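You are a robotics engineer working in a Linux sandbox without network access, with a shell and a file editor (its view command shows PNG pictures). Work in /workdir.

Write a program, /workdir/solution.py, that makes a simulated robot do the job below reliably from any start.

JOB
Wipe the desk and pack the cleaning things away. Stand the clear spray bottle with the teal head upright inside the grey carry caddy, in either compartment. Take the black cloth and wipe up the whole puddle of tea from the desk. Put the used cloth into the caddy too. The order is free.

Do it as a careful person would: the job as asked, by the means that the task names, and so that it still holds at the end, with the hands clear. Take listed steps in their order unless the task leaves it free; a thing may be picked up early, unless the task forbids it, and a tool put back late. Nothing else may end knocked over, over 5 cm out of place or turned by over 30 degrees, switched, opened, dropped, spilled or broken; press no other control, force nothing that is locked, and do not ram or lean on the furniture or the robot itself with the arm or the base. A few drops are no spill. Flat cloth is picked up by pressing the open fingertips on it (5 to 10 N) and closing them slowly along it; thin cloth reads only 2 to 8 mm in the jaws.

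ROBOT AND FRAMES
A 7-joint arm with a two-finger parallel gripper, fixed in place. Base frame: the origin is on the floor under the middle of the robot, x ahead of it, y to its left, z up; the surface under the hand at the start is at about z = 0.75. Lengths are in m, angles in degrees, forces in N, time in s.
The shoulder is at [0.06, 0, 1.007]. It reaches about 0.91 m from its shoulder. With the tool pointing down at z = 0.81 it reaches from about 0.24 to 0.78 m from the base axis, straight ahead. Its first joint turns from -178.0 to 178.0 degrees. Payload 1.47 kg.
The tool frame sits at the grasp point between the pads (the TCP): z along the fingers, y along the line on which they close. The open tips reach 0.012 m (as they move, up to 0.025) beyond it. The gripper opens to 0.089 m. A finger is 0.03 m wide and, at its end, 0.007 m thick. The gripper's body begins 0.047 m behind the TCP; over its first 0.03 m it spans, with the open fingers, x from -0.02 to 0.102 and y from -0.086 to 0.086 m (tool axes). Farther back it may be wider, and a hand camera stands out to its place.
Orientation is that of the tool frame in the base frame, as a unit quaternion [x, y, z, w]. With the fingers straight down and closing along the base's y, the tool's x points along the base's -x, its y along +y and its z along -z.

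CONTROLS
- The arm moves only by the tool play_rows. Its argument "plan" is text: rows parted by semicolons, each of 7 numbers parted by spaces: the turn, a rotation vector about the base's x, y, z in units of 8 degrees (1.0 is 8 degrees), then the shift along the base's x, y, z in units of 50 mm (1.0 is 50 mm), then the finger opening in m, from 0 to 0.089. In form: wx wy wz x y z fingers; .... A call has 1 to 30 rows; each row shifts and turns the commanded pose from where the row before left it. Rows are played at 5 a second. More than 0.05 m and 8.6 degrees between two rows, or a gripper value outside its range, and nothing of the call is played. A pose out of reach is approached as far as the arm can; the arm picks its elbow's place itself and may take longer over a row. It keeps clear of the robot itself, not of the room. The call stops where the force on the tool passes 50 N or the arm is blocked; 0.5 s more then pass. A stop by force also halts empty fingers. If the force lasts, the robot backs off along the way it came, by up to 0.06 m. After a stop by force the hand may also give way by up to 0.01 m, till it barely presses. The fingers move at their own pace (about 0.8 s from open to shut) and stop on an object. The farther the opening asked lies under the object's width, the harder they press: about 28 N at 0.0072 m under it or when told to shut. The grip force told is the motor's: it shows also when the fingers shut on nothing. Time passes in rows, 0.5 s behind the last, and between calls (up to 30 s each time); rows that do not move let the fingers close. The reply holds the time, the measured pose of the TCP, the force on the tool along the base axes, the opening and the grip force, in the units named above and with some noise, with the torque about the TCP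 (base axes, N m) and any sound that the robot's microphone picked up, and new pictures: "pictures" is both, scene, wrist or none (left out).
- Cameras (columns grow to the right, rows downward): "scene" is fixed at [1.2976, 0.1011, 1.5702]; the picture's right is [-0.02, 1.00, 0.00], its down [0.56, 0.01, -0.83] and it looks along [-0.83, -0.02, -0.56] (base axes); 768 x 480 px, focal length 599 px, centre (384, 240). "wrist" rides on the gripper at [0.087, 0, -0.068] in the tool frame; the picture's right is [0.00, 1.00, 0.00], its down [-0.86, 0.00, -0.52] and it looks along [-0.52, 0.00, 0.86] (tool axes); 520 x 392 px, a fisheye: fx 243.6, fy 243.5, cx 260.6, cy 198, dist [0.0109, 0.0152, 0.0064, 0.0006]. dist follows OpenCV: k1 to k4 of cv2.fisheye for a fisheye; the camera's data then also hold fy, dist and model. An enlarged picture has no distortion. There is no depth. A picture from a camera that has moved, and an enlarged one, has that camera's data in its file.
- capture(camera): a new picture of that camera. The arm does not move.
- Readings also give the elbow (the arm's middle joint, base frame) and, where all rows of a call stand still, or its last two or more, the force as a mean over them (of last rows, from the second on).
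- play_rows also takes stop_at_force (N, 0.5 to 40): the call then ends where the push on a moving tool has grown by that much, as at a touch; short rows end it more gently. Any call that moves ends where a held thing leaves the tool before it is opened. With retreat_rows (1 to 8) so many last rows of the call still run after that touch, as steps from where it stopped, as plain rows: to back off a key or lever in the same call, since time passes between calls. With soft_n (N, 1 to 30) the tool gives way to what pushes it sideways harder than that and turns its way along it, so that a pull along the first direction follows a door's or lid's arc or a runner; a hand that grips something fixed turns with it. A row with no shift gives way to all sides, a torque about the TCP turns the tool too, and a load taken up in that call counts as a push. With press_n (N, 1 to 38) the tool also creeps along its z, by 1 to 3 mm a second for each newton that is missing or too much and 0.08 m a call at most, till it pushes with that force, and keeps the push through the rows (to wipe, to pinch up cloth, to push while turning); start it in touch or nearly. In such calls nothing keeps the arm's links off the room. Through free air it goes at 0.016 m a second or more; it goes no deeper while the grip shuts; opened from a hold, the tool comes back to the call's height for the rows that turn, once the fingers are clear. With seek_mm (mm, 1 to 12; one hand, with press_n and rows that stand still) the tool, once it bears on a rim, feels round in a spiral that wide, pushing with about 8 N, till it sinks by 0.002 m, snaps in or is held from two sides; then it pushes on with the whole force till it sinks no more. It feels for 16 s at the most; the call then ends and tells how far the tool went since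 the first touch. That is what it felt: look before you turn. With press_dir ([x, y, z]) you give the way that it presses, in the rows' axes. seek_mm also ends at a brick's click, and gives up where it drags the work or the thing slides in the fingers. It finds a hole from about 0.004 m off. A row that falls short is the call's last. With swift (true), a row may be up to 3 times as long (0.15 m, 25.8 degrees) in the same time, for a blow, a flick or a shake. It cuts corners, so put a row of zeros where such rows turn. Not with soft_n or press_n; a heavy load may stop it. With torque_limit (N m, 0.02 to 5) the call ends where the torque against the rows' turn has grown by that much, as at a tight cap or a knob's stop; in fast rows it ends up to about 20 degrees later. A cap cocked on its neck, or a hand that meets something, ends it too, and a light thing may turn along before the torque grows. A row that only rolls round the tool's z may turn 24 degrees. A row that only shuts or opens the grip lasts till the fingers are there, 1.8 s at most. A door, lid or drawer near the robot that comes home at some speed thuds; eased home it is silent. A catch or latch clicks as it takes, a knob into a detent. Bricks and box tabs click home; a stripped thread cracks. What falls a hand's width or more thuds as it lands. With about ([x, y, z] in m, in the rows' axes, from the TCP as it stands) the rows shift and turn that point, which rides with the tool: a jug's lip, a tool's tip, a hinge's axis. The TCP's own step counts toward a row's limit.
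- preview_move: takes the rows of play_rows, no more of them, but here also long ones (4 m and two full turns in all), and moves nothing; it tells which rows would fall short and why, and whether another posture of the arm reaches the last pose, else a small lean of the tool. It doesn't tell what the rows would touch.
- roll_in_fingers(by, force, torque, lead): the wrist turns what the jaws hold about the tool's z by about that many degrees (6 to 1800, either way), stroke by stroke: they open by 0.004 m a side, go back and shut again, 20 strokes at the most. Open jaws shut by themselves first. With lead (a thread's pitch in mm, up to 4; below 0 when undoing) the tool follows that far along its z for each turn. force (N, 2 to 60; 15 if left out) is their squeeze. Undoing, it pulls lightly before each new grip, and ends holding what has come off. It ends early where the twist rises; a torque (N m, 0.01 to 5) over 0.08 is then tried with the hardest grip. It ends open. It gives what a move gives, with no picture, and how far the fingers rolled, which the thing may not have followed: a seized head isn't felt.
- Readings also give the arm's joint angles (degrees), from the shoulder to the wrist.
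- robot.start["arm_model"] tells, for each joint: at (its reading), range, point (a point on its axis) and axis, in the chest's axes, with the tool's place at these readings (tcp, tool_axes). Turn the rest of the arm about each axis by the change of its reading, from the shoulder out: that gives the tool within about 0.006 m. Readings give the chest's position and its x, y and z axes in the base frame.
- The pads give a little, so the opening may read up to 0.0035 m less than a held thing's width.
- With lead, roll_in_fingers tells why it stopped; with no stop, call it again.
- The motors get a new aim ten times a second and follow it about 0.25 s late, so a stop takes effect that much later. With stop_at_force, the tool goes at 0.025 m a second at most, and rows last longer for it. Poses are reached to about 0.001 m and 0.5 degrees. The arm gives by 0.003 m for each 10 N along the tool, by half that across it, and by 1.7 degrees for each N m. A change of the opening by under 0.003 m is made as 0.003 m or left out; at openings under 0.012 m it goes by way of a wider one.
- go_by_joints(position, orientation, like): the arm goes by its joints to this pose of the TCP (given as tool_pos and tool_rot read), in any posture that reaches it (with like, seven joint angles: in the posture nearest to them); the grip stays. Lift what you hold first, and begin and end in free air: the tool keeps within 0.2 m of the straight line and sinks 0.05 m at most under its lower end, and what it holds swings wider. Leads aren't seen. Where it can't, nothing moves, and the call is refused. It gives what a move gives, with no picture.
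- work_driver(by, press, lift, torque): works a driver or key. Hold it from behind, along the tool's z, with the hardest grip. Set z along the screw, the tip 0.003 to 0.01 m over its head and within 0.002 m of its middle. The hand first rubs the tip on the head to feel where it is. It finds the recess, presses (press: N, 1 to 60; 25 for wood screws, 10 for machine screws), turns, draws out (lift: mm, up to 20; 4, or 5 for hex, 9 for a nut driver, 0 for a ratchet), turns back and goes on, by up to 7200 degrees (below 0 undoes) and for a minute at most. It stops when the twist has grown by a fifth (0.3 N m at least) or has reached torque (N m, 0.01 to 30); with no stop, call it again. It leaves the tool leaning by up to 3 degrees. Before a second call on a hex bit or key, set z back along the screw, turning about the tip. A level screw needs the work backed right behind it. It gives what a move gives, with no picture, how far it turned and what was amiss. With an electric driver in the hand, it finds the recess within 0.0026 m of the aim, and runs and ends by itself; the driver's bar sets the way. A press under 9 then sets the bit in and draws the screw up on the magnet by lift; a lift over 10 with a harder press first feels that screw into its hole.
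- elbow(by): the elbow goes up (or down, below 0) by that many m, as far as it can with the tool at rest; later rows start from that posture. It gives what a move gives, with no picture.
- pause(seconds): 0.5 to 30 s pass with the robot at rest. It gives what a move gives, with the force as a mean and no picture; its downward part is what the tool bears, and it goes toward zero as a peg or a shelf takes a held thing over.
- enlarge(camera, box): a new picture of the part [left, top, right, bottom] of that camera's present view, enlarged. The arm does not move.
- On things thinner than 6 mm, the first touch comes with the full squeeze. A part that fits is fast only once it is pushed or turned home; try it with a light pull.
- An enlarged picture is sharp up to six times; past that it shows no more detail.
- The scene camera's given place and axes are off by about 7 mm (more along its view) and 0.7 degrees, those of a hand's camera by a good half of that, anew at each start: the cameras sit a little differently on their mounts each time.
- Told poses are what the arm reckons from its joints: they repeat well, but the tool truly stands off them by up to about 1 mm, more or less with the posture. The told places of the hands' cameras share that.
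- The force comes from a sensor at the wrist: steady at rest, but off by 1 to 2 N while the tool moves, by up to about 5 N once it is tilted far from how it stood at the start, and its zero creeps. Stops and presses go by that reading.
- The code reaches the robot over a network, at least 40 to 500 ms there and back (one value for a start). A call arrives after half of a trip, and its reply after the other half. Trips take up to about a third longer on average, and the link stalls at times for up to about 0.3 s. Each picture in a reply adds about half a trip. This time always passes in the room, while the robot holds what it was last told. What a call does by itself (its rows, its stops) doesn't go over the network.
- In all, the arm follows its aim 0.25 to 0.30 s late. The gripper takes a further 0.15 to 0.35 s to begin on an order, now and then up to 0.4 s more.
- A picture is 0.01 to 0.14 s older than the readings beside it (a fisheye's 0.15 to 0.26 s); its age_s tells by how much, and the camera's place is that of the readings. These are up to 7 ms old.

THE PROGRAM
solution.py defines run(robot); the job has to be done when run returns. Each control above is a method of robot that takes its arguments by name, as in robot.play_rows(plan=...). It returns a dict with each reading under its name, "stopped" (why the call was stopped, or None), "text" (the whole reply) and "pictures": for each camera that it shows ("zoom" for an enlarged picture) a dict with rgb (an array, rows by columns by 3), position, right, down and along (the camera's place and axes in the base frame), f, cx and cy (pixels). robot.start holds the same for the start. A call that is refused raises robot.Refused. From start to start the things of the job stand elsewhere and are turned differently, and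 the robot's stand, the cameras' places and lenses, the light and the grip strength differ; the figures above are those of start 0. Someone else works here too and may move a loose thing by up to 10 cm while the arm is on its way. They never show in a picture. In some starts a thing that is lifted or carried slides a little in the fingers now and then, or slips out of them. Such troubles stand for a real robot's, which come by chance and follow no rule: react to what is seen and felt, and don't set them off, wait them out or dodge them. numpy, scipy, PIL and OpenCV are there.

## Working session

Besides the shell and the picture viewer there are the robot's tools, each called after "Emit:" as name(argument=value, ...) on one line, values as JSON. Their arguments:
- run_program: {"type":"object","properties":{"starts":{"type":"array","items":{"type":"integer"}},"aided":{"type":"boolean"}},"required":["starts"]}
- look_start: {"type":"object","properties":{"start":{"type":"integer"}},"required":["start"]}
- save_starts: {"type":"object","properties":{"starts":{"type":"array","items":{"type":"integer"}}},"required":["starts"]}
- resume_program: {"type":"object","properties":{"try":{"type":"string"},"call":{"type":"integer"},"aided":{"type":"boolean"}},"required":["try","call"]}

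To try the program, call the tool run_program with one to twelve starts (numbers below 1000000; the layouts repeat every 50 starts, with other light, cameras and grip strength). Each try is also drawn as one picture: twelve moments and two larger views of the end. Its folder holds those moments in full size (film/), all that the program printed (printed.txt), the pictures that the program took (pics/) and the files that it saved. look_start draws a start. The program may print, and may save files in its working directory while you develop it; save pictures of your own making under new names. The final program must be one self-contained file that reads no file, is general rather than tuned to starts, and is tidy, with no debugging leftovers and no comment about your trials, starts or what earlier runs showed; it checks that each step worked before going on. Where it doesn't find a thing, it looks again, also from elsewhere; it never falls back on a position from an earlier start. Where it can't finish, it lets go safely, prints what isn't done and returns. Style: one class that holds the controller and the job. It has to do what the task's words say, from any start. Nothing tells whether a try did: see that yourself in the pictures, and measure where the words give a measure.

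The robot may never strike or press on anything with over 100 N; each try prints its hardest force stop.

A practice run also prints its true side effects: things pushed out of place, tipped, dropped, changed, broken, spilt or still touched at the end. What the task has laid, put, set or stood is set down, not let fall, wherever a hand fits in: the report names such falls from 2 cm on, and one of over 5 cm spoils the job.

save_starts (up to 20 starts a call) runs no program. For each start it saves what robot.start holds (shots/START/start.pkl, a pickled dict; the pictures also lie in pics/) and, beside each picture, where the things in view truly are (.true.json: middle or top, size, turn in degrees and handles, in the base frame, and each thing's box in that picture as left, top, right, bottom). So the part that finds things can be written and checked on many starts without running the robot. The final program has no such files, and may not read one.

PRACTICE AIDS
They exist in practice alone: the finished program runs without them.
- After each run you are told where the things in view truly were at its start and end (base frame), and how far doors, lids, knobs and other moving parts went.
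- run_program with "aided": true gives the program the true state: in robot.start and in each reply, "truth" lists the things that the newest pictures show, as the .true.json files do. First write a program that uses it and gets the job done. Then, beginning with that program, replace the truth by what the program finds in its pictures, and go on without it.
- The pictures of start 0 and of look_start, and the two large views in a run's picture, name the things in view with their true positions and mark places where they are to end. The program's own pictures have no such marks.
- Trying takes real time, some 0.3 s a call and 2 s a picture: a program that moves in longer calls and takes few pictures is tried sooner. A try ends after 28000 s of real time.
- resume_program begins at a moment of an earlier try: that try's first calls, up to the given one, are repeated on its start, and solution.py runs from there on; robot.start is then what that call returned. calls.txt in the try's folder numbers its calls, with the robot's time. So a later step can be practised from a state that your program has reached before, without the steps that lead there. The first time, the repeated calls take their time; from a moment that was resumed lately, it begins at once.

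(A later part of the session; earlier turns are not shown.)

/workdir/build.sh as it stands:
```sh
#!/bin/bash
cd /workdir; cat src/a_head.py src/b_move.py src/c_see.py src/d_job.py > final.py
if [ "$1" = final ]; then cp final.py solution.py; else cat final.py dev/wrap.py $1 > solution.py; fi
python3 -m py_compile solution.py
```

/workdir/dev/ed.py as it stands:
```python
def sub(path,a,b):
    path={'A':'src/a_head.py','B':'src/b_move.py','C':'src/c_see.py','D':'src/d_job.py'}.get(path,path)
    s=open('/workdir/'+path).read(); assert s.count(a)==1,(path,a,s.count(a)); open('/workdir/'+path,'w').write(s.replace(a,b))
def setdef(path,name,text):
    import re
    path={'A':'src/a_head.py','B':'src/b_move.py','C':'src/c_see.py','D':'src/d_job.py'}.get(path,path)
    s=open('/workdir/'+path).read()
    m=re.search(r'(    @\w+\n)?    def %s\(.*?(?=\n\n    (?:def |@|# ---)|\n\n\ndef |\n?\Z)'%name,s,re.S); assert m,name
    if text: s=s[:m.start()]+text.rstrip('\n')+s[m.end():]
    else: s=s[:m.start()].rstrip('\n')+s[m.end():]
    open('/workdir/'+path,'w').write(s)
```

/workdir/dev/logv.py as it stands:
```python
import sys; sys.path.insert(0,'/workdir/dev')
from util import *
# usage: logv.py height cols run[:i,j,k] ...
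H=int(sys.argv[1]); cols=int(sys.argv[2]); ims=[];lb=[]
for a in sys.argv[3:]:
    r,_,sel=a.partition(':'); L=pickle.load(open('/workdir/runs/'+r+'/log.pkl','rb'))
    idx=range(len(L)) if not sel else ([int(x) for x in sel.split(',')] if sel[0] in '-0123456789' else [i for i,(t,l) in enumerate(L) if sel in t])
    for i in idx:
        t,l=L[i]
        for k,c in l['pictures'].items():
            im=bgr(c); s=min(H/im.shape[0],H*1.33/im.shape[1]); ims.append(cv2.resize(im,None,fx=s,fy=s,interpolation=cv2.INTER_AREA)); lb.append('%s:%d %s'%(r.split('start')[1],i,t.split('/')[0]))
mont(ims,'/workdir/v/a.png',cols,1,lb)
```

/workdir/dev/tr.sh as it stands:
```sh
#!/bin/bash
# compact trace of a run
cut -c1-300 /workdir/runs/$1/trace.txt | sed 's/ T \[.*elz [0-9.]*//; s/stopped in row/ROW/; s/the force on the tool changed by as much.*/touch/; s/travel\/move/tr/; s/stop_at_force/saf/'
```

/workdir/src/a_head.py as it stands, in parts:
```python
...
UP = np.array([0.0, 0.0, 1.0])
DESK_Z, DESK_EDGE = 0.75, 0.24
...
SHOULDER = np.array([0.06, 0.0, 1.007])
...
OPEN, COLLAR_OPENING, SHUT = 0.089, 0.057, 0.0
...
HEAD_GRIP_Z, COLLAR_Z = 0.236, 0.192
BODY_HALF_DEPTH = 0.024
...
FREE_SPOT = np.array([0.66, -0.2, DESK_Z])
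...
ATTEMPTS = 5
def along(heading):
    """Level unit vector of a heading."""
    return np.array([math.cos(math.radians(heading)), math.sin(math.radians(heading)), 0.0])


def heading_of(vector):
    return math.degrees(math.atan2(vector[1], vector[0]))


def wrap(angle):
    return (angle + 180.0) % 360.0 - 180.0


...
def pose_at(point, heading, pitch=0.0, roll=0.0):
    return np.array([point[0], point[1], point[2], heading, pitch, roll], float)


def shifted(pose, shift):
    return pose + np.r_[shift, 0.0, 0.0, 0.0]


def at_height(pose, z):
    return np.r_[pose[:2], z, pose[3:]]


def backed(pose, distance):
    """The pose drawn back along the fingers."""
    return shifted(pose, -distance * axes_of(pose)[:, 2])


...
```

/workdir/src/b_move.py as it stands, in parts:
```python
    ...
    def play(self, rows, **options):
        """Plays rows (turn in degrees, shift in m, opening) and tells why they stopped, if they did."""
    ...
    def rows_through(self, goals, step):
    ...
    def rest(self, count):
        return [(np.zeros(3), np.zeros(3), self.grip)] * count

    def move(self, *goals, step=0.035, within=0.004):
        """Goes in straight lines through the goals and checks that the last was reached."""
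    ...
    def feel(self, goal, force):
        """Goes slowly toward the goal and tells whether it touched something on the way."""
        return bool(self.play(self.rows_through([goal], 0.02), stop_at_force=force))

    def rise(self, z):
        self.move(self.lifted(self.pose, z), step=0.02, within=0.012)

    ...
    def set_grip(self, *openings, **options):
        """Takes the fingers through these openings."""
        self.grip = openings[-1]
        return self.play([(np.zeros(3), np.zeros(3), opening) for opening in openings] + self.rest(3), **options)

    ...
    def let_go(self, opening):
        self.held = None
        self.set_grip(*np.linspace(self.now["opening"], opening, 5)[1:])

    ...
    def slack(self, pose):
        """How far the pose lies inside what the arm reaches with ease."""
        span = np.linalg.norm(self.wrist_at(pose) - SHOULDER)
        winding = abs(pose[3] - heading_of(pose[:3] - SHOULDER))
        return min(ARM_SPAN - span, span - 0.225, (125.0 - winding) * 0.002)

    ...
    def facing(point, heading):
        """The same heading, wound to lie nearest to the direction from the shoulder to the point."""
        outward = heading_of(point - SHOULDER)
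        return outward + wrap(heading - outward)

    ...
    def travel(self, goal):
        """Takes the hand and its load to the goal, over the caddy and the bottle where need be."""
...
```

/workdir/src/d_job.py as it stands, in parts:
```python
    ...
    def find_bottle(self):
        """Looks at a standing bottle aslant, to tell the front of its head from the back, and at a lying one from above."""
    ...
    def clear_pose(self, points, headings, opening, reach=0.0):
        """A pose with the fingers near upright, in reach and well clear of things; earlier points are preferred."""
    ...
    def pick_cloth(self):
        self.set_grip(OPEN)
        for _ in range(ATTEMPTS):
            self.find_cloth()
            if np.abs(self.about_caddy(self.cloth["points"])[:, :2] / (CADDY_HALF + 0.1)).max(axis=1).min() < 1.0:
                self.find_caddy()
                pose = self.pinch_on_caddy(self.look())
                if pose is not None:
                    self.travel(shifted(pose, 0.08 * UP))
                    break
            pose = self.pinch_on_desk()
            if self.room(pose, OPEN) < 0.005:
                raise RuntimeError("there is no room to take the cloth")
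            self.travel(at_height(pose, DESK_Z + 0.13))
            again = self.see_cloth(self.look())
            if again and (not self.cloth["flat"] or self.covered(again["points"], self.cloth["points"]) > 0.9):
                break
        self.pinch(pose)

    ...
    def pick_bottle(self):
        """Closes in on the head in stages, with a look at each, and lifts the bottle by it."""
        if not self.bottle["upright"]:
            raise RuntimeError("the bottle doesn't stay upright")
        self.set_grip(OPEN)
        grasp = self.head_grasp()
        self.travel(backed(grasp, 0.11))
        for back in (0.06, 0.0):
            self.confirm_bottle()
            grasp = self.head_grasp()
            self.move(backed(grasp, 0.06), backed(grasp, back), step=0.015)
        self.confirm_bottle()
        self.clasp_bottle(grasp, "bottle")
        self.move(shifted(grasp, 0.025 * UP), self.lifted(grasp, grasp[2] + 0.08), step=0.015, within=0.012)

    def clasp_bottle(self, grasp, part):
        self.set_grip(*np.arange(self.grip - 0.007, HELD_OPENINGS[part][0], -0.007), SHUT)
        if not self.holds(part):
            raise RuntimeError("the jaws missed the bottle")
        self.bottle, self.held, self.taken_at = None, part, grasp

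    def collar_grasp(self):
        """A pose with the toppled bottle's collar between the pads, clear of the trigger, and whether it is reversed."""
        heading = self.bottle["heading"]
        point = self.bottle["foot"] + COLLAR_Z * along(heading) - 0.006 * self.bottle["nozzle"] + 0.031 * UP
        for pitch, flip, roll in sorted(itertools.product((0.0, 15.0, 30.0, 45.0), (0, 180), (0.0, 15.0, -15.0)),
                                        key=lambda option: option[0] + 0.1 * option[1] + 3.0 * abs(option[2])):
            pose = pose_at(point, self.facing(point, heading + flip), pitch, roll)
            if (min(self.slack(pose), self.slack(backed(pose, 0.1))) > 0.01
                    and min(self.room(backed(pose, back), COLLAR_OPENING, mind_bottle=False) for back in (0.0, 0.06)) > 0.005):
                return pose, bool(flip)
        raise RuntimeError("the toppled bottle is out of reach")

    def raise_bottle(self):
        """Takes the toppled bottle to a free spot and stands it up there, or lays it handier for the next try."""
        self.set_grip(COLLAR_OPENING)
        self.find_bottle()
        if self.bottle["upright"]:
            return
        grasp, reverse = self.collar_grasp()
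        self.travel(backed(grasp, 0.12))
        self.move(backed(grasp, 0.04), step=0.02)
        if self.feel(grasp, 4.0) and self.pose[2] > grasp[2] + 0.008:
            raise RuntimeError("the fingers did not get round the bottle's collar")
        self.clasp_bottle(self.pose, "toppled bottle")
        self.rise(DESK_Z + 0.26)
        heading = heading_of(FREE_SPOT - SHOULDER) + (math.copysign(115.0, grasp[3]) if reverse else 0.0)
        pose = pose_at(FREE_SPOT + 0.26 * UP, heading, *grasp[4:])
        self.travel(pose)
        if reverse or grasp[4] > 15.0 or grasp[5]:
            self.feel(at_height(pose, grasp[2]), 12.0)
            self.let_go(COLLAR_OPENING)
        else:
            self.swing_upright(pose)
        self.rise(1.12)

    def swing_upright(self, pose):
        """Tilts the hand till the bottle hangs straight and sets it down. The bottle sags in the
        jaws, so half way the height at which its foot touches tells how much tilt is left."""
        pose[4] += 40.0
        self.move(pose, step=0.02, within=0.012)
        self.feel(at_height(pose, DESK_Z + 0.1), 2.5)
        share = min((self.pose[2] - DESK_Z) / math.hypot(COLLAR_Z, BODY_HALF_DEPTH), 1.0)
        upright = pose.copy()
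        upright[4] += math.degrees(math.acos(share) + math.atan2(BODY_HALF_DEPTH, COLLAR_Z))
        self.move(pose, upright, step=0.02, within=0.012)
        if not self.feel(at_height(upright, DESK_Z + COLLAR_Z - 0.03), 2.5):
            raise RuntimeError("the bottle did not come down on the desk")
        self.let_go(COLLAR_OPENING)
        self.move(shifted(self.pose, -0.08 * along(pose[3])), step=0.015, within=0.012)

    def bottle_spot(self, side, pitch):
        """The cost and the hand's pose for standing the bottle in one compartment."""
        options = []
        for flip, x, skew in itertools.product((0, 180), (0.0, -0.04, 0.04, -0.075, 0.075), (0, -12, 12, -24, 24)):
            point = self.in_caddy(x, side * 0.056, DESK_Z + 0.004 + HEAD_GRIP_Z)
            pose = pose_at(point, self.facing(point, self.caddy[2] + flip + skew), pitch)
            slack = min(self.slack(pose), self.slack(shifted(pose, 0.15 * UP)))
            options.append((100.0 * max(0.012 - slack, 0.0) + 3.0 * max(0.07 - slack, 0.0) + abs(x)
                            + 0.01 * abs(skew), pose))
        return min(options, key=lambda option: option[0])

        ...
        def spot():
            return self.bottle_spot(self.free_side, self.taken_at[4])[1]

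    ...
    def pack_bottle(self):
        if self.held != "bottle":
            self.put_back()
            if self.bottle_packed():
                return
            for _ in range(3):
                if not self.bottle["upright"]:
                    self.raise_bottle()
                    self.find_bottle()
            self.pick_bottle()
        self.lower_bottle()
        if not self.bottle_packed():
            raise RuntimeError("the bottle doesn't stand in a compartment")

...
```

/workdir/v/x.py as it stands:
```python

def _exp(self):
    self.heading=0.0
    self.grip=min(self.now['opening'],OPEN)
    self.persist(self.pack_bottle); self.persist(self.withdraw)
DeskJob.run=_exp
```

```bash
cd /workdir; for r in 019_start157 021_start153; do echo == $r; dev/tr.sh $r | grep -v "pic \|see_caddy\|see_packed\|TRUTH cl\|find_caddy\|None" | sed 's/pack_bottle\///' | cut -c1-150 | head -56; done
```

```text
== 019_start157
    see_lying_bottle [0.695, 0.264, 0.75] -29 fit 0.80
177.8 _exp/raise_bottle/set_grip  0.420 0.000 1.249 -0 32 0 F [-1.8, 0.4, 0.2] o 0.0564 0.1  
181.6 _exp/raise_bottle/find_bottle/search/tr  0.808 0.136 1.002 11 24 -0 F [-2.0, 0.5, -0.2] o 0.0564 0.0  
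    see_lying_bottle [0.695, 0.266, 0.75] -30 fit 0.95
185.5 _exp/raise_bottle/tr  0.785 0.208 0.866 -30 45 0 F [-2.2, -0.4, 1.0] o 0.0564 0.0  
187.7 _exp/raise_bottle/move  0.835 0.180 0.809 -30 45 0 F [-2.5, -0.1, 0.9] o 0.0564 0.1  
190.3 _exp/raise_bottle/feel {'saf': 4.0} 0.854 0.170 0.788 -30 45 -0 F [-2.7, -0.2, 2.4] o 0.0567 1.0 ROW 2: touch
194.2 _exp/raise_bottle/clasp_bottle/set_grip  0.854 0.169 0.787 -30 45 -0 F [-2.2, -0.4, 1.0] o 0.0348 27.1  
197.8 _exp/raise_bottle/rise/move  0.854 0.170 1.010 -29 45 -0 F [-2.5, -0.4, -1.1] o 0.0345 26.9  
202.0 _exp/raise_bottle/tr  0.659 -0.200 1.010 -19 45 -0 F [-2.8, 0.2, -1.2] o 0.0345 26.7  
212.1 _exp/raise_bottle/feel {'saf': 12.0} 0.661 -0.200 0.787 -18 45 -0 F [-4.8, 2.4, 9.9] o 0.0345 27.2  
216.1 _exp/raise_bottle/let_go/set_grip  0.661 -0.200 0.786 -18 45 -0 F [-2.7, -0.4, 1.3] o 0.0564 0.0  
220.7 _exp/raise_bottle/rise/move  0.661 -0.201 1.115 -18 45 0 F [-2.2, -0.2, 0.6] o 0.0564 0.0  
223.7 _exp/find_bottle/search/tr  0.418 0.001 1.249 0 32 -0 F [-2.0, 0.5, 0.2] o 0.0564 0.0  
    see_lying_bottle [0.487, -0.138, 0.75] -17 fit 0.81
226.8 _exp/raise_bottle/set_grip  0.419 0.000 1.249 0 32 -0 F [-2.0, 0.7, 0.3] o 0.0564 0.0  
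230.2 _exp/raise_bottle/find_bottle/search/tr  0.653 -0.188 1.007 -17 20 0 F [-1.1, 0.2, 0.7] o 0.0564 0.2  
234.8 _exp/raise_bottle/find_bottle/search/tr  0.420 0.001 1.250 -0 32 0 F [-1.9, 0.0, -0.1] o 0.0564 0.1  
    see_lying_bottle [0.487, -0.138, 0.75] -17 fit 0.81
239.9 _exp/raise_bottle/tr  0.668 -0.200 0.902 -17 0 -0 F [0.4, 0.0, 0.2] o 0.0564 0.1  
242.0 _exp/raise_bottle/move  0.669 -0.201 0.820 -17 -0 -0 F [0.0, 0.2, -0.1] o 0.0564 0.0  
244.7 _exp/raise_bottle/feel {'saf': 4.0} 0.669 -0.200 0.788 -17 0 0 F [0.7, 0.1, 0.7] o 0.0564 0.1 ROW 2: touch
248.3 _exp/raise_bottle/clasp_bottle/set_grip  0.669 -0.200 0.788 -17 -0 0 F [0.3, 0.0, 0.0] o 0.0348 27.4  
251.9 _exp/raise_bottle/rise/move  0.669 -0.201 1.011 -17 0 0 F [0.4, 0.2, -2.3] o 0.0348 26.7  
253.4 _exp/raise_bottle/tr  0.661 -0.200 1.010 -19 -0 0 F [0.7, -0.3, -1.8] o 0.0348 27.4  
256.4 _exp/raise_bottle/swing_upright/move  0.659 -0.200 1.010 -18 40 -0 F [-1.8, 0.2, -1.7] o 0.0348 27.3  
261.8 _exp/raise_bottle/swing_upright/feel {'saf': 2.5} 0.659 -0.200 0.908 -18 40 0 F [-1.7, 0.4, -0.4] o 0.0345 27.1 ROW 6: touch
266.1 _exp/raise_bottle/swing_upright/move  0.660 -0.199 1.010 -19 82 -0 F [-3.7, -0.6, -0.6] o 0.0345 26.8  
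270.1 _exp/raise_bottle/swing_upright/feel {'saf': 2.5} 0.660 -0.200 0.946 -19 83 0 F [-3.6, -0.3, 0.9] o 0.0345 27.3 ROW 4: touch
273.0 _exp/raise_bottle/swing_upright/let_go/set_grip  0.660 -0.200 0.946 -19 83 0 F [-3.6, -0.8, 1.2] o 0.0573 0.0  
275.4 _exp/raise_bottle/swing_upright/move  0.585 -0.174 0.946 -19 83 0 F [-3.6, -0.4, 1.0] o 0.0573 0.1  
278.4 _exp/raise_bottle/rise/move  0.585 -0.174 1.121 -19 83 0 F [-3.7, -0.4, 1.2] o 0.0573 0.1  
281.2 _exp/find_bottle/search/tr  0.420 0.000 1.250 0 32 0 F [-2.0, 0.2, 0.4] o 0.0573 0.1  
    see_standing_bottle [0.659, -0.198, 0.75] 75 fit 0.93
284.9 _exp/pick_bottle/set_grip  0.420 0.000 1.250 0 32 0 F [-1.9, 0.4, 0.2] o 0.0888 0.1  
288.3 _exp/pick_bottle/tr  0.630 -0.263 1.071 72 44 0 F [-1.0, 1.8, -0.7] o 0.0888 0.1  
289.6 _exp/pick_bottle/tr  0.631 -0.263 1.071 72 44 0 F [-0.1, 1.5, -1.0] o 0.0888 0.0  
291.6 _exp/recover  0.586 -0.242 1.149 72 45 -0 F [-0.3, 1.6, -0.8] o 0.0888 0.1  
294.9 _exp/recover/unwind {'position': [0.42, 0.0, 1.25], 'like': [0.0, -41.0, 0.0, 117.0, 0.0, 72.0, 0.0], 'orientation': [0.9612616959383189, 0.0, 0
296.2 _exp/recover/rise/move  0.420 -0.000 1.250 0 32 0 F [-1.9, 0.3, -0.3] o 0.0888 0.0  
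306.7 _exp/bottle_packed/find_bottle/search/tr  0.445 -0.128 1.194 -18 40 -0 F [-2.3, 0.0, 0.7] o 0.0888 0.1  
    see_standing_bottle [0.658, -0.195, 0.75] 73 fit 0.94
309.8 _exp/pick_bottle/set_grip  0.445 -0.128 1.194 -18 40 -0 F [-2.4, -0.1, 0.8] o 0.0888 0.1  
314.0 _exp/pick_bottle/tr  0.631 -0.267 1.067 71 45 0 F [-0.5, 1.5, -0.9] o 0.0888 0.1  
    see_standing_bottle [0.658, -0.189, 0.75] 72 fit 0.93
317.7 _exp/pick_bottle/move  0.645 -0.230 1.028 72 45 -0 F [-0.5, 1.4, -0.7] o 0.0888 0.1  
    see_standing_bottle [0.658, -0.193, 0.75] 73 fit 0.78
320.6 _exp/pick_bottle/move  0.658 -0.193 0.986 73 45 0 F [-0.4, 1.8, -0.7] o 0.0888 0.1  
    see_standing_bottle [0.658, -0.192, 0.75] 72 fit 0.98
325.7 _exp/pick_bottle/clasp_bottle/set_grip  0.658 -0.193 0.986 73 45 -0 F [-0.3, 1.7, -0.6] o 0.0249 27.5  
328.1 _exp/pick_bottle/move  0.657 -0.193 1.066 73 45 0 F [-0.1, 1.3, -3.2] o 0.0249 27.7  
330.3 _exp/lower_bottle/go_over_caddy/tr  0.581 -0.168 1.151 73 45 -0 F [-0.7, 1.3, -2.7] o 0.0249 27.3  
335.3 _exp/lower_bottle/go_over_caddy/tr  0.391 0.346 1.234 76 45 -0 F [-0.3, 1.4, -3.2] o 0.0249 27.3  
337.8 _exp/lower_bottle/go_over_caddy/tr  0.517 0.475 1.234 105 45 0 F [1.0, 0.8, -3.4] o 0.0249 27.1  
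345.5 _exp/lower_bottle/go_over_caddy/tr  0.625 0.267 1.240 48 45 0 F [-1.4, 1.2, -2.8] o 0.0249 27.6  
348.4 _exp/lower_bottle/go_over_caddy/tr  0.509 0.487 1.235 105 45 0 F [1.1, 1.1, -3.6] o 0.0249 26.9  
== 021_start153
    see_lying_bottle [0.62, 0.009, 0.75] -105 fit 0.85
146.5 _exp/raise_bottle/set_grip  0.419 -0.000 1.250 0 32 0 F [0.4, 0.0, 0.0] o 0.0572 0.1  
149.5 _exp/raise_bottle/find_bottle/search/tr  0.505 -0.191 1.006 -23 20 -0 F [0.0, -0.2, 0.5] o 0.0572 0.0  
    see_lying_bottle [0.622, 0.01, 0.75] -105 fit 0.96
154.2 _exp/raise_bottle/tr  0.569 -0.174 0.901 -105 -0 0 F [0.1, 0.2, 0.1] o 0.0572 0.0  
156.3 _exp/raise_bottle/move  0.567 -0.173 0.822 -105 -0 0 F [-0.2, 0.1, 0.3] o 0.0572 0.0  
159.0 _exp/raise_bottle/feel {'saf': 4.0} 0.567 -0.174 0.788 -105 0 -0 F [-0.1, 0.0, 0.1] o 0.0572 0.0 ROW 3: touch
162.7 _exp/raise_bottle/clasp_bottle/set_grip  0.567 -0.174 0.789 -105 0 -0 F [-0.1, 0.1, 0.3] o 0.0343 27.5  
166.3 _exp/raise_bottle/rise/move  0.567 -0.174 1.010 -105 1 -0 F [-0.1, -0.1, -2.4] o 0.0343 27.3  
170.1 _exp/raise_bottle/tr  0.662 -0.200 1.010 -18 -0 0 F [-0.2, -0.1, -1.9] o 0.0343 27.1  
173.1 _exp/raise_bottle/swing_upright/move  0.659 -0.201 1.010 -18 40 -0 F [0.5, 0.0, -2.0] o 0.0343 27.3  
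178.5 _exp/raise_bottle/swing_upright/feel {'saf': 2.5} 0.660 -0.199 0.908 -19 40 -0 F [0.0, 0.2, -1.7] o 0.0343 26.4 ROW 6: touch
182.7 _exp/raise_bottle/swing_upright/move  0.659 -0.201 1.010 -19 82 0 F [-0.1, 0.4, -2.2] o 0.0343 26.5  
186.7 _exp/raise_bottle/swing_upright/feel {'saf': 2.5} 0.660 -0.200 0.943 -18 83 -0 F [0.1, 0.3, 0.1] o 0.0343 26.8 ROW 4: touch
189.7 _exp/raise_bottle/swing_upright/let_go/set_grip  0.660 -0.199 0.943 -18 83 -0 F [0.1, -0.4, 0.1] o 0.0572 0.1  
192.1 _exp/raise_bottle/swing_upright/move  0.585 -0.174 0.943 -18 83 -0 F [0.2, 0.0, 0.2] o 0.0572 0.0  
195.1 _exp/raise_bottle/rise/move  0.584 -0.175 1.120 -18 83 -0 F [0.2, 0.3, 0.4] o 0.0572 0.1  
197.9 _exp/find_bottle/search/tr  0.420 -0.000 1.250 -0 32 0 F [0.1, -0.1, 0.2] o 0.0572 0.0  
    see_standing_bottle [0.655, -0.197, 0.75] 74 fit 0.93
202.1 _exp/pick_bottle/set_grip  0.420 -0.000 1.250 0 32 0 F [0.0, -0.3, 0.2] o 0.0888 0.0  
206.2 _exp/pick_bottle/tr  0.629 -0.266 1.067 73 45 -0 F [-0.4, 0.0, -0.6] o 0.0888 0.1  
    see_standing_bottle [0.654, -0.201, 0.75] 71 fit 0.93
209.9 _exp/pick_bottle/move  0.641 -0.241 1.028 71 45 0 F [-0.2, 0.0, -0.4] o 0.0888 0.1  
    see_standing_bottle [0.653, -0.202, 0.75] 71 fit 0.95
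212.8 _exp/pick_bottle/move  0.653 -0.202 0.986 71 45 -0 F [-0.3, -0.2, -0.3] o 0.0888 0.0  
    see_standing_bottle [0.654, -0.203, 0.75] 71 fit 0.98
219.5 _exp/pick_bottle/clasp_bottle/set_grip  0.653 -0.202 0.987 71 45 -0 F [0.2, -0.3, 2.2] o 0.0248 27.3  
221.9 _exp/pick_bottle/move  0.654 -0.202 1.065 71 45 -0 F [-0.2, -0.2, -3.0] o 0.0248 26.6  
224.8 _exp/lower_bottle/go_over_caddy/tr  0.578 -0.175 1.241 71 45 -0 F [-0.2, -0.2, -2.7] o 0.0248 26.8  
230.0 _exp/lower_bottle/go_over_caddy/tr  0.361 0.379 1.234 34 45 0 F [-0.2, -0.2, -2.6] o 0.0248 27.2  
233.7 _exp/lower_bottle/go_over_caddy/tr  0.395 0.381 1.139 35 45 -0 F [-0.5, -0.1, -2.4] o 0.0248 26.6  
236.8 _exp/lower_bottle/move  0.394 0.382 1.141 35 45 0 F [0.2, -0.3, -2.8] o 0.0248 27.0  
244.1 _exp/lower_bottle/feel {'saf': 3.0} 0.395 0.383 0.990 35 45 0 F [-0.4, -0.6, -1.1] o 0.0248 27.2 ROW 9: touch
247.6 _exp/lower_bottle/let_go/set_grip  0.395 0.383 0.990 35 45 0 F [-0.4, -0.4, -0.1] o 0.0699 0.0  
250.0 _exp/lower_bottle/move  0.377 0.371 1.092 35 45 0 F [-0.1, -0.1, -0.2] o 0.0699 0.2  
256.3 _exp/bottle_packed/find_bottle/search/tr  0.247 0.213 1.192 48 39 -0 F [0.0, -0.2, -0.1] o 0.0699 0.2  
    see_standing_bottle [0.394, 0.387, 0.75] 36 fit 0.96
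260.5 _exp/withdraw/tr  0.420 -0.001 1.250 0 32 0 F [0.2, -0.1, 0.1] o 0.0699 0.1  
```

```bash
cd /workdir; python3 - <<'E'
import pickle
for r in ('017_start157','019_start157'):
    print([(i,t.split('/')[-3:]) for i,(t,l) in enumerate(pickle.load(open('runs/%s/log.pkl'%r,'rb')))][:9])
E
python3 dev/logv.py 500 2 017_start157:2,3,5 019_start157:5
```

```text
[(0, ['_exp', 'look']), (1, ['_exp', 'look']), (2, ['_exp', 'look']), (3, ['_exp', 'look']), (4, ['_exp', 'truth']), (5, ['_exp', 'look']), (6, ['_exp', 'truth']), (7, ['_exp', 'truth']), (8, ['_exp', 'truth'])]
[(0, ['find_caddy', 'search', 'look']), (1, ['pack_bottle', 'bottle_packed', 'look']), (2, ['find_bottle', 'search', 'look']), (3, ['find_bottle', 'search', 'look']), (4, ['find_bottle', 'search', 'look']), (5, ['find_bottle', 'search', 'look']), (6, ['find_bottle', 'search', 'look']), (7, ['find_bottle', 'search', 'look']), (8, ['find_caddy', 'search', 'look'])]
```

View /workdir/v/a.png

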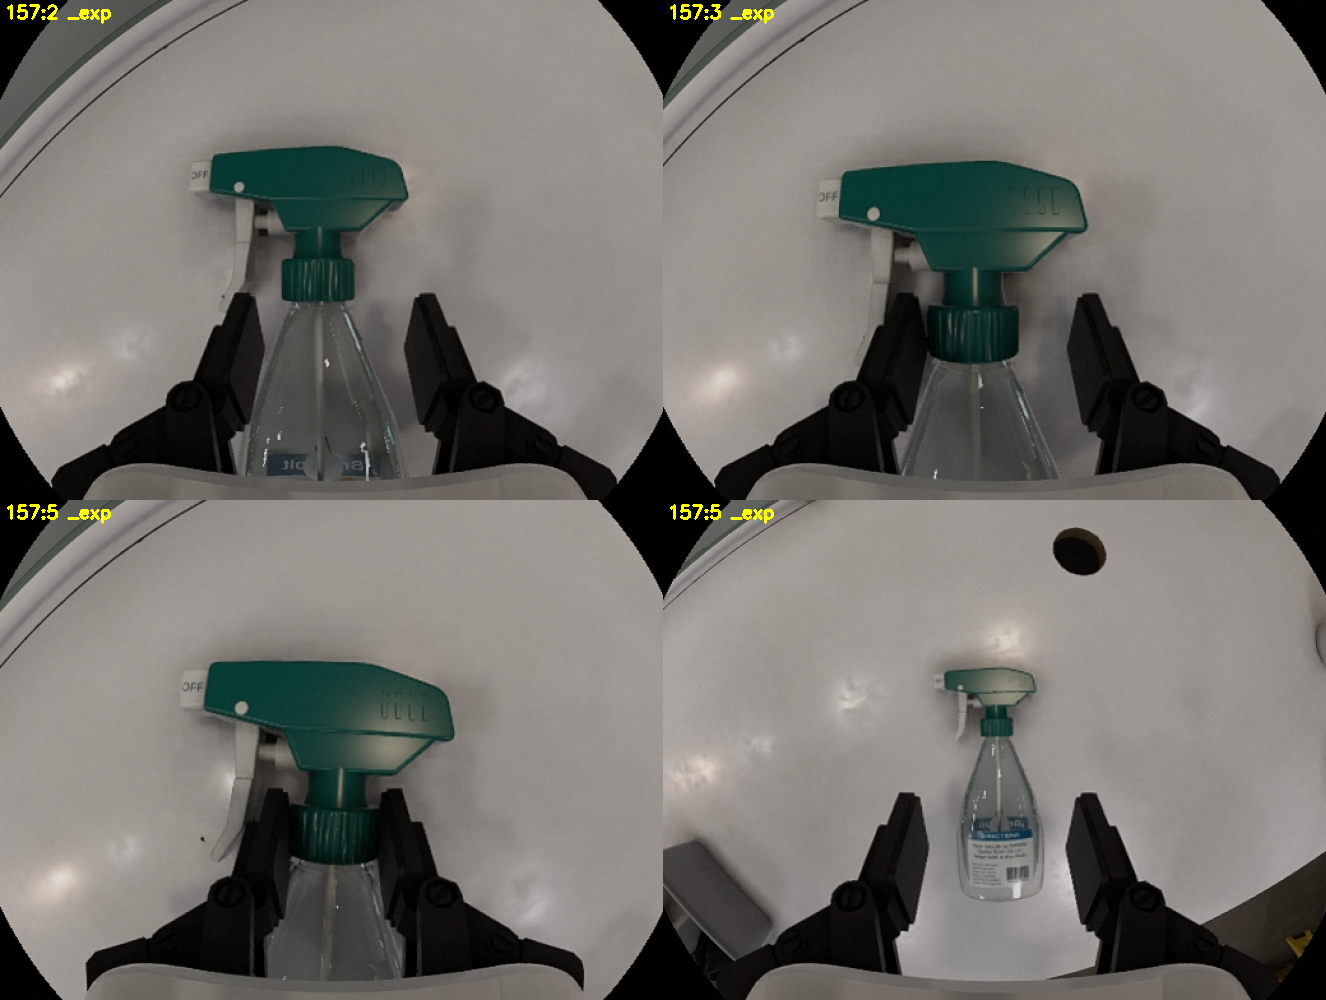

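```bash
cd /workdir/dev; cat > e.py <<'E'
from ed import *
setdef('D','collar_grasp','''    def collar_grasp(self):
        """A pose with the toppled bottle's collar between the pads and clear of the trigger, or None."""
        heading = self.bottle["heading"]
        point = self.bottle["foot"] + COLLAR_Z * along(heading) - 0.006 * self.bottle["nozzle"] + 0.031 * UP
        for pitch, flip in itertools.product((0.0, 15.0, 30.0, 45.0), (0, 180)):
            pose = pose_at(point, self.facing(point, heading + flip), pitch)
            room = min(self.room(backed(pose, back), COLLAR_OPENING, mind_bottle=False) for back in (0.0, 0.06))
            if room > 0.005 and min(self.slack(pose), self.slack(backed(pose, 0.1))) > 0.01:
                return pose
        return None

    def pull_bottle(self):
        """Presses the fingertips on the toppled bottle's body and draws it toward the free spot."""
        point = self.bottle["foot"] + 0.06 * along(self.bottle["heading"]) + 2 * BODY_HALF_DEPTH * UP
        self.bottle = None
        pose = self.clear_pose([point], heading_of(point - SHOULDER) + np.arange(-60.0, 61.0, 30.0), 0.03)
        if self.slack(pose) < 0.0 or self.room(pose, 0.03) < 0.0:
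            raise RuntimeError("the toppled bottle is out of reach")
        self.set_grip(0.03)
        self.travel(shifted(pose, 0.08 * UP))
        self.feel(pose, 5.0)
        goal = shifted(self.pose, 0.12 * along(heading_of(FREE_SPOT - point)))
        self.play(self.rest(4) + self.rows_through([goal], 0.01), press_n=12.0, press_dir=[0.0, 0.0, -1.0])
''')
setdef('D','raise_bottle','''    def lift_toppled_bottle(self, grasp):
        """Takes the bottle to the free spot and stands it up there, or lays it handier for the next try."""
        reverse = abs(wrap(grasp[3] - self.bottle["heading"])) > 90.0
        self.travel(backed(grasp, 0.12))
        self.move(backed(grasp, 0.04), step=0.02)
        self.feel(grasp, 4.0)
        self.clasp_bottle(self.pose, "toppled bottle")
        self.rise(DESK_Z + 0.26)
        heading = heading_of(FREE_SPOT - SHOULDER) + (math.copysign(115.0, grasp[3]) if reverse else 0.0)
        pose = pose_at(FREE_SPOT + 0.26 * UP, heading, grasp[4])
        self.travel(pose)
        if reverse or grasp[4] > 15.0:
            self.feel(at_height(pose, self.taken_at[2]), 12.0)
            self.let_go(COLLAR_OPENING)
        else:
            self.swing_upright(pose)
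''')
sub('D','''    def bottle_spot(self, side, pitch):''','''    def raise_bottle(self):
        """Works on the bottle till it is seen standing."""
        for _ in range(ATTEMPTS):
            if self.bottle["upright"]:
                return
            self.set_grip(COLLAR_OPENING)
            self.find_bottle()
            if not self.bottle["upright"]:
                grasp = self.collar_grasp()
                if grasp is None:
                    self.pull_bottle()
                else:
                    self.lift_toppled_bottle(grasp)
                self.rise(1.12)
                self.find_bottle()
        raise RuntimeError("the bottle doesn't stay upright")

    def bottle_spot(self, side, pitch):''')
sub('D','''            for _ in range(3):
                if not self.bottle["upright"]:
                    self.raise_bottle()
                    self.find_bottle()
''','''            self.raise_bottle()
''')
sub('D','''        if not self.bottle["upright"]:
            raise RuntimeError("the bottle doesn't stay upright")
        self.set_grip(OPEN)
''','''        self.set_grip(OPEN)
''')
E
python3 e.py && cd .. && ./build.sh v/x.py; for r in 013_start163 013_start153; do grep -n "" runs/$r/calls.txt | grep -E " (123.8|140.6) s"; done
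```

```text
48:48 123.8 s play_rows
50:50 140.6 s play_rows
```

Emit:
resume_program(try="runs/014_start163", call=48, aided=true)

```text
start 163: the program ran to its end; ended at 478 s after 160 calls; force stops 0; side effects: spray bottle tipped; spray bottle was dropped, not set down; picture: runs/022_start163/film.png
truly, at the start (base frame, m): spray bottle middle [0.764, 0.019, 0.85], turned -71.0 degrees; cleaning caddy middle [0.538, 0.248, 0.855], turned 1.0 degrees; cloth middle [0.521, -0.436, 0.752], its own corners [[0.39, -0.24, 0.751], [0.44, -0.254, 0.751], [0.745, -0.461, 0.751], [0.731, -0.378, 0.751]], 54% lying open
truly, at the end (base frame, m): spray bottle middle [0.421, 0.161, 0.847], turned -31.0 degrees; cleaning caddy middle [0.538, 0.246, 0.855], turned 1.0 degrees; cloth middle [0.532, 0.191, 0.775], its own corners [[0.474, 0.232, 0.755], [0.52, 0.19, 0.76], [0.609, 0.241, 0.755], [0.551, 0.212, 0.755]], 11% lying open; spray nozzle middle [0.382, 0.065, 0.965], turned to 0.0 degrees (shut 0.0, open 90.0); spray trigger middle [0.385, 0.092, 0.933], turned to -0.0 degrees (shut 0.0, open 19.0); spray head middle [0.404, 0.143, 0.872], turned -31.0 degrees
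truly, parts that move: spray trigger turns from 0 (shut) to 19 (open) degrees: -0 at the start, -0 to -0 on the way, -0 at the end; spray nozzle turns from 0 (shut) to 90 (open) degrees: 0 at the start, 0 to 0 on the way, 0 at the end
pack_bottle: the bottle was not found
pack_bottle: the bottle was not found
pack_bottle: the bottle was not found
pack_bottle: the bottle isn't where it was
pack_bottle: the bottle isn't where it was
```

```bash
cd /workdir; for r in 022_start163; do echo == $r; dev/tr.sh $r | grep -v "pic \|see_caddy\|see_packed\|TRUTH cl\|find_caddy\|None" | sed 's/pack_bottle\///; s/_exp.//' | cut -c1-150 | head -60; done
```

```text
== 022_start163
    see_lying_bottle [0.761, 0.049, 0.75] 13 fit 0.70
127.5 raise_bottle/set_grip  0.420 -0.000 1.249 0 32 -0 F [0.1, -0.3, 0.0] o 0.0573 0.0  
131.2 raise_bottle/find_bottle/search/tr  0.845 0.087 0.999 6 30 0 F [0.1, -0.2, -0.1] o 0.0573 0.0  
    see_lying_bottle [0.756, 0.046, 0.75] 14 fit 0.92
134.2 raise_bottle/pull_bottle/set_grip  0.845 0.087 0.999 6 30 0 F [0.2, -0.2, 0.0] o 0.0304 0.0  
135.8 raise_bottle/pull_bottle/tr  0.814 0.060 0.878 5 20 -0 F [0.2, 0.0, 0.2] o 0.0304 0.1  
138.6 raise_bottle/pull_bottle/feel {'saf': 5.0} 0.815 0.061 0.837 5 20 0 F [0.6, -0.1, 1.5] o 0.0304 0.2 ROW 3: touch
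142.6 raise_bottle/pull_bottle {'press_n': 12.0, 'press_dir': [0.0, 0.0, -1.0]} 0.758 -0.039 0.836 5 21 -0 F [2.4, 2.9, 11.9] o 0.0312 1.2  
146.4 raise_bottle/rise/move  0.753 -0.042 1.108 5 20 0 F [0.1, -0.1, 0.1] o 0.0304 0.1  
147.4 raise_bottle/rise/move  0.758 -0.039 1.121 5 20 -0 F [0.1, 0.2, 0.0] o 0.0304 0.0  
150.3 raise_bottle/find_bottle/search/tr  0.420 0.000 1.250 -0 32 0 F [0.1, 0.1, 0.3] o 0.0304 0.0  
    see_lying_bottle [0.708, -0.064, 0.75] 18 fit 0.73
153.4 raise_bottle/set_grip  0.420 -0.000 1.250 -0 32 0 F [0.4, -0.1, 0.1] o 0.0573 0.1  
156.7 raise_bottle/find_bottle/search/tr  0.819 0.006 0.999 0 26 -0 F [0.3, 0.1, -0.8] o 0.0573 0.1  
    see_lying_bottle [0.7, -0.056, 0.75] 15 fit 0.92
159.4 raise_bottle/lift_toppled_bottle/tr  0.802 -0.022 0.869 15 45 0 F [0.2, 0.1, 0.0] o 0.0573 0.1  
161.2 raise_bottle/lift_toppled_bottle/move  0.856 -0.008 0.808 15 45 -0 F [0.3, 0.0, -0.2] o 0.0573 0.1  
163.4 raise_bottle/lift_toppled_bottle/feel {'saf': 4.0} 0.876 -0.001 0.788 15 45 0 F [-0.4, 0.0, 1.3] o 0.0573 0.2 ROW 2: touch
167.2 raise_bottle/lift_toppled_bottle/clasp_bottle/set_grip  0.877 -0.001 0.788 15 45 0 F [0.5, 0.1, 0.2] o 0.0349 20.2  
170.4 raise_bottle/lift_toppled_bottle/rise/move  0.877 -0.001 1.010 15 45 0 F [0.3, 0.1, -2.0] o 0.0344 20.6  
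173.4 raise_bottle/lift_toppled_bottle/tr  0.659 -0.200 1.010 -18 45 0 F [0.8, -0.4, -2.2] o 0.0344 20.3  
182.8 raise_bottle/lift_toppled_bottle/feel {'saf': 12.0} 0.661 -0.200 0.789 -18 44 -0 F [0.9, -0.3, 1.0] o 0.0344 20.5  
185.9 raise_bottle/lift_toppled_bottle/let_go/set_grip  0.661 -0.200 0.788 -18 45 -0 F [0.4, 0.1, 0.0] o 0.0564 0.0  
190.1 raise_bottle/rise/move  0.661 -0.201 1.119 -18 45 -0 F [0.0, 0.0, 0.2] o 0.0564 0.0  
192.8 raise_bottle/find_bottle/search/tr  0.420 0.001 1.250 0 32 -0 F [0.0, 0.1, -0.5] o 0.0564 0.0  
    see_lying_bottle [0.483, -0.14, 0.75] -20 fit 0.78
195.4 raise_bottle/set_grip  0.420 0.000 1.250 -0 32 0 F [0.3, 0.0, -0.2] o 0.0564 0.1  
198.5 raise_bottle/find_bottle/search/tr  0.646 -0.202 1.007 -19 20 -0 F [0.4, 0.3, 0.1] o 0.0564 0.1  
202.5 raise_bottle/find_bottle/search/tr  0.419 0.001 1.251 0 32 -0 F [0.1, 0.2, 0.0] o 0.0564 0.1  
    see_lying_bottle [0.486, -0.146, 0.75] -19 fit 0.79
206.7 raise_bottle/lift_toppled_bottle/tr  0.671 -0.204 0.900 -19 -0 0 F [0.4, 0.1, -0.1] o 0.0564 0.1  
208.3 raise_bottle/lift_toppled_bottle/move  0.669 -0.204 0.821 -19 0 0 F [0.0, 0.1, 0.3] o 0.0564 0.0  
210.6 raise_bottle/lift_toppled_bottle/feel {'saf': 4.0} 0.669 -0.204 0.789 -19 0 -0 F [-0.4, 0.5, 1.2] o 0.0568 0.2 ROW 2: touch
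213.7 raise_bottle/lift_toppled_bottle/clasp_bottle/set_grip  0.670 -0.204 0.792 -19 0 -0 F [0.1, -0.5, 4.5] o 0.0344 20.0  
216.7 raise_bottle/lift_toppled_bottle/rise/move  0.669 -0.204 1.007 -19 0 -0 F [0.3, 0.0, -2.2] o 0.034 19.8  
217.8 raise_bottle/lift_toppled_bottle/tr  0.660 -0.200 1.010 -19 -0 0 F [0.1, 0.2, -2.5] o 0.034 19.5  
220.4 raise_bottle/lift_toppled_bottle/swing_upright/move  0.659 -0.200 1.010 -18 40 -0 F [0.1, 0.0, -2.3] o 0.034 18.7  
223.7 raise_bottle/lift_toppled_bottle/swing_upright/feel {'saf': 2.5} 0.660 -0.200 0.950 -18 40 -0 F [0.3, 0.2, -2.3] o 0.034 19.4 ROW 4: touch
225.8 raise_bottle/lift_toppled_bottle/swing_upright/move  0.660 -0.200 1.011 -18 47 -0 F [0.4, 0.6, -2.2] o 0.034 18.6  
228.9 raise_bottle/lift_toppled_bottle/swing_upright/feel {'saf': 2.5} 0.660 -0.200 0.957 -19 47 -0 F [0.6, 0.3, -2.1] o 0.034 19.4 ROW 4: touch
231.9 raise_bottle/lift_toppled_bottle/swing_upright/let_go/set_grip  0.660 -0.200 0.957 -19 47 -0 F [0.4, 0.0, 0.0] o 0.0573 0.1  
234.0 raise_bottle/lift_toppled_bottle/swing_upright/move  0.585 -0.175 0.957 -19 47 -0 F [0.3, 0.1, 0.0] o 0.0573 0.0  
236.7 raise_bottle/rise/move  0.585 -0.175 1.120 -19 48 -1 F [0.4, 0.1, 0.0] o 0.0573 0.0  
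239.2 raise_bottle/find_bottle/search/tr  0.420 -0.000 1.249 -0 32 0 F [0.2, 0.4, 0.2] o 0.0573 0.0  
    see_lying_bottle [0.641, -0.188, 0.75] -24 fit 0.73
241.5 raise_bottle/set_grip  0.420 -0.000 1.249 -0 32 -0 F [0.1, 0.3, 0.0] o 0.0573 0.0  
245.2 raise_bottle/find_bottle/search/tr  0.767 -0.250 1.003 -19 24 0 F [0.4, -0.1, 0.5] o 0.0573 0.1  
    see_lying_bottle [0.641, -0.183, 0.75] -25 fit 0.95
247.7 raise_bottle/lift_toppled_bottle/tr  0.763 -0.233 0.884 -25 30 -0 F [0.2, 0.1, 0.1] o 0.0573 0.1  
249.3 raise_bottle/lift_toppled_bottle/move  0.799 -0.251 0.816 -25 30 -0 F [0.4, 0.2, -0.2] o 0.0573 0.1  
251.6 raise_bottle/lift_toppled_bottle/feel {'saf': 4.0} 0.816 -0.258 0.789 -25 30 -0 F [0.9, -0.1, 1.0] o 0.0573 0.3 ROW 3: touch
256.3 raise_bottle/lift_toppled_bottle/clasp_bottle/set_grip  0.816 -0.256 0.791 -25 30 0 F [-1.0, 0.9, 4.8] o 0.0344 19.7  
259.4 raise_bottle/lift_toppled_bottle/rise/move  0.815 -0.258 1.007 -25 30 0 F [0.0, 0.0, -2.3] o 0.0344 20.0  
261.4 raise_bottle/lift_toppled_bottle/tr  0.660 -0.200 1.009 -19 30 -0 F [0.2, 0.4, -2.3] o 0.0344 20.2  
270.9 raise_bottle/lift_toppled_bottle/feel {'saf': 12.0} 0.660 -0.199 0.791 -19 30 -0 F [0.5, 0.1, 2.0] o 0.0344 20.2  
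274.4 raise_bottle/lift_toppled_bottle/let_go/set_grip  0.660 -0.199 0.792 -19 30 -0 F [0.2, 0.6, -0.2] o 0.0568 0.0  
278.6 raise_bottle/rise/move  0.659 -0.199 1.117 -18 30 0 F [0.5, 0.2, -0.2] o 0.0568 0.1  
281.3 raise_bottle/find_bottle/search/tr  0.420 0.000 1.250 0 32 0 F [0.3, 0.1, -0.3] o 0.0568 0.0  
    see_lying_bottle [0.484, -0.137, 0.75] -20 fit 0.80
283.8 raise_bottle/set_grip  0.420 -0.000 1.250 0 32 0 F [0.4, 0.3, -0.1] o 0.0568 0.0  
```

View /workdir/runs/022_start163/film.png

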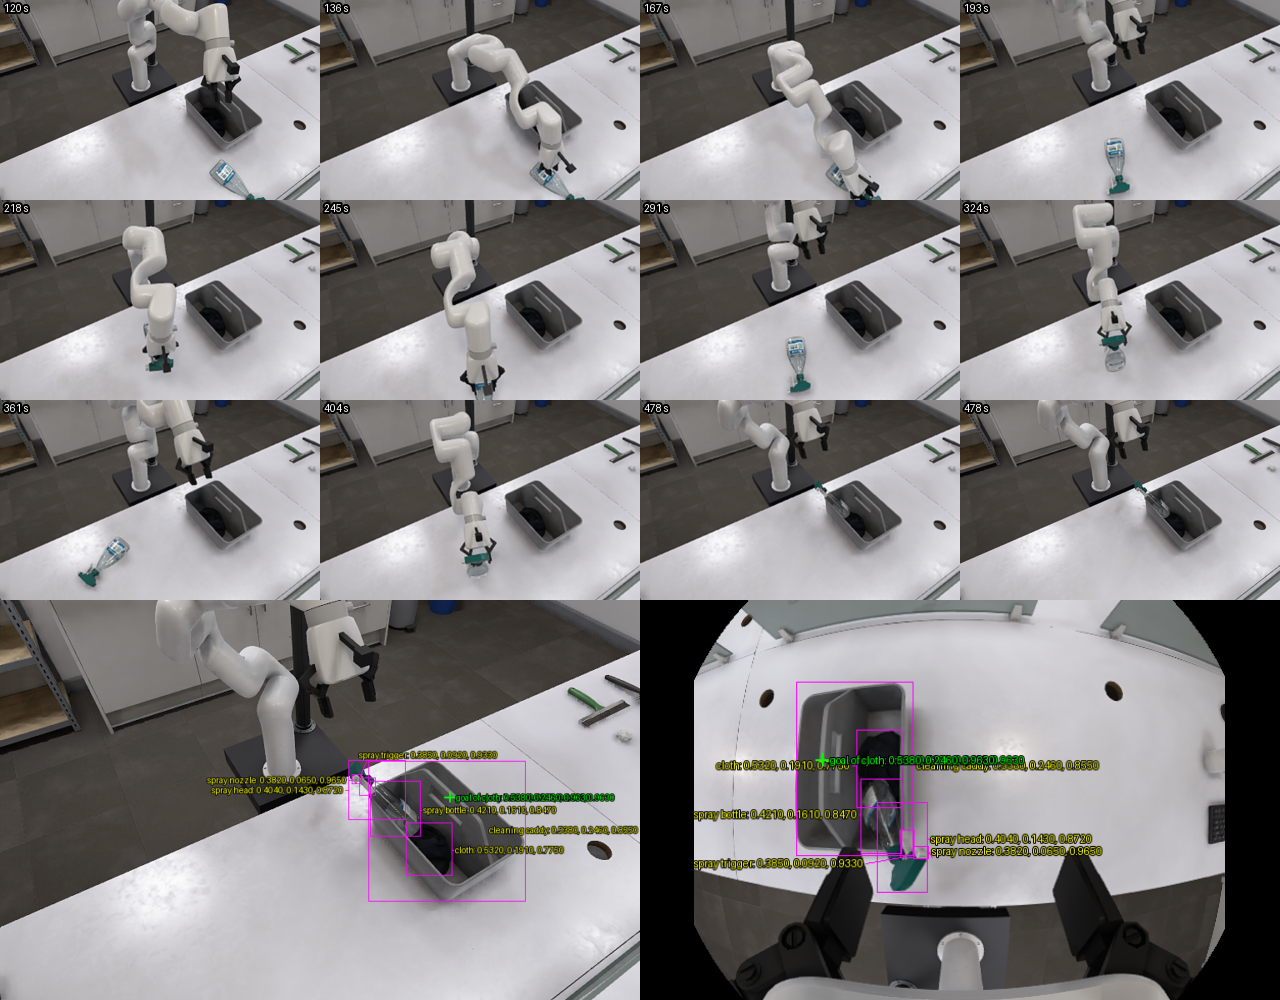

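```bash
cd /workdir; for r in 022_start163; do dev/tr.sh $r | grep -v "pic \|see_caddy\|see_packed\|TRUTH cl\|find_caddy\|None" | sed 's/pack_bottle\///; s/_exp.//; s/raise_bottle.//; s/lift_toppled_bottle/ltb/' | cut -c1-130 | grep "swing\|TRUTH\|ltb/feel\|clasp" | sed -n '13,48p'; done
```

```text
256.3 ltb/clasp_bottle/set_grip  0.816 -0.256 0.791 -25 30 0 F [-1.0, 0.9, 4.8] o 0.0344 19.7  
270.9 ltb/feel {'saf': 12.0} 0.660 -0.199 0.791 -19 30 -0 F [0.5, 0.1, 2.0] o 0.0344 20.2  
299.0 ltb/feel {'saf': 4.0} 0.667 -0.197 0.789 -20 -0 0 F [0.0, 0.4, 0.5] o 0.0568 0.0 ROW 2: touch
302.4 ltb/clasp_bottle/set_grip  0.666 -0.197 0.789 -20 0 -0 F [0.3, 0.3, -0.1] o 0.0349 20.7  
309.3 ltb/swing_upright/move  0.659 -0.200 1.011 -18 40 -0 F [0.6, 0.3, -2.1] o 0.0344 20.0  
313.3 ltb/swing_upright/feel {'saf': 2.5} 0.659 -0.200 0.935 -18 40 -0 F [0.4, 0.3, -2.3] o 0.0344 20.4 ROW 5: touch
315.9 ltb/swing_upright/move  0.660 -0.200 1.009 -19 64 0 F [0.6, 0.1, -2.3] o 0.0344 20.1  
319.0 ltb/swing_upright/feel {'saf': 2.5} 0.660 -0.201 0.957 -19 64 0 F [0.5, 0.1, -0.8] o 0.0344 20.4 ROW 4: touch
322.3 ltb/swing_upright/let_go/set_grip  0.660 -0.200 0.957 -19 64 0 F [0.5, 0.5, -1.5] o 0.0564 0.0  
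324.3 ltb/swing_upright/move  0.585 -0.175 0.957 -19 64 0 F [0.8, 0.3, -0.9] o 0.0564 0.1  
373.4 ltb/feel {'saf': 4.0} 0.494 -0.453 0.790 -69 -0 -0 F [0.1, 0.9, 0.7] o 0.0568 0.3 ROW 3: touch
381.6 ltb/clasp_bottle/set_grip  0.494 -0.453 0.789 -69 -0 0 F [0.4, 0.6, -0.2] o 0.0351 20.9  
390.7 ltb/swing_upright/move  0.659 -0.200 1.011 -18 40 -0 F [0.4, 0.6, -2.8] o 0.0344 19.2  
394.7 ltb/swing_upright/feel {'saf': 2.5} 0.661 -0.200 0.934 -18 40 -0 F [0.5, 0.6, -2.3] o 0.0344 19.1 ROW 5: touch
397.3 ltb/swing_upright/move  0.659 -0.200 1.010 -19 65 0 F [0.5, 0.7, -2.6] o 0.0344 19.3  
400.5 ltb/swing_upright/feel {'saf': 2.5} 0.660 -0.200 0.954 -19 65 0 F [0.7, 0.5, -0.1] o 0.0344 19.0 ROW 4: touch
403.8 ltb/swing_upright/let_go/set_grip  0.660 -0.200 0.954 -19 65 0 F [0.3, 0.8, -1.4] o 0.0568 0.0  
405.8 ltb/swing_upright/move  0.584 -0.175 0.954 -19 65 0 F [0.7, 0.5, -2.5] o 0.0568 0.2  
```

```bash
cd /workdir/dev; cat > e.py <<'E'
from ed import *
sub('D','itertools.product((0.0, 15.0, 30.0, 45.0), (0, 180)):\n            pose = pose_at(point, self.facing(point, heading + flip), pitch)\n            room','itertools.product((8.0, 20.0, 32.0, 45.0), (0, 180)):\n            pose = pose_at(point, self.facing(point, heading + flip), pitch)\n            room')
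sub('D','grasp[4] > 15.0','grasp[4] > 10.0')
setdef('D','swing_upright','''    def swing_upright(self, pose):
        """Tilts the hand till the bottle hangs straight and sets it down. The bottle sags between
        the fingertips, so on the way the height at which its foot touches tells how much tilt is left."""
        pose[4] += 25.0
        self.move(pose, step=0.02, within=0.012)
        self.feel(at_height(pose, DESK_Z + 0.08), 2.5)
        share = min((backed(self.pose, -0.02)[2] - DESK_Z) / math.hypot(COLLAR_Z, BODY_HALF_DEPTH), 1.0)
        upright = pose.copy()
        upright[4] += math.degrees(math.acos(share) + math.atan2(BODY_HALF_DEPTH, COLLAR_Z))
        self.move(pose, upright, step=0.02, within=0.012)
        if not self.feel(at_height(upright, DESK_Z + COLLAR_Z - 0.03), 2.5):
            raise RuntimeError("the bottle did not come down on the desk")
        self.let_go(COLLAR_OPENING)
        self.move(shifted(self.pose, -0.08 * along(pose[3]) - 0.01 * UP), step=0.015, within=0.012)
''')
E
python3 e.py && cd .. && ./build.sh v/x.py
```

```text
(no output)
```

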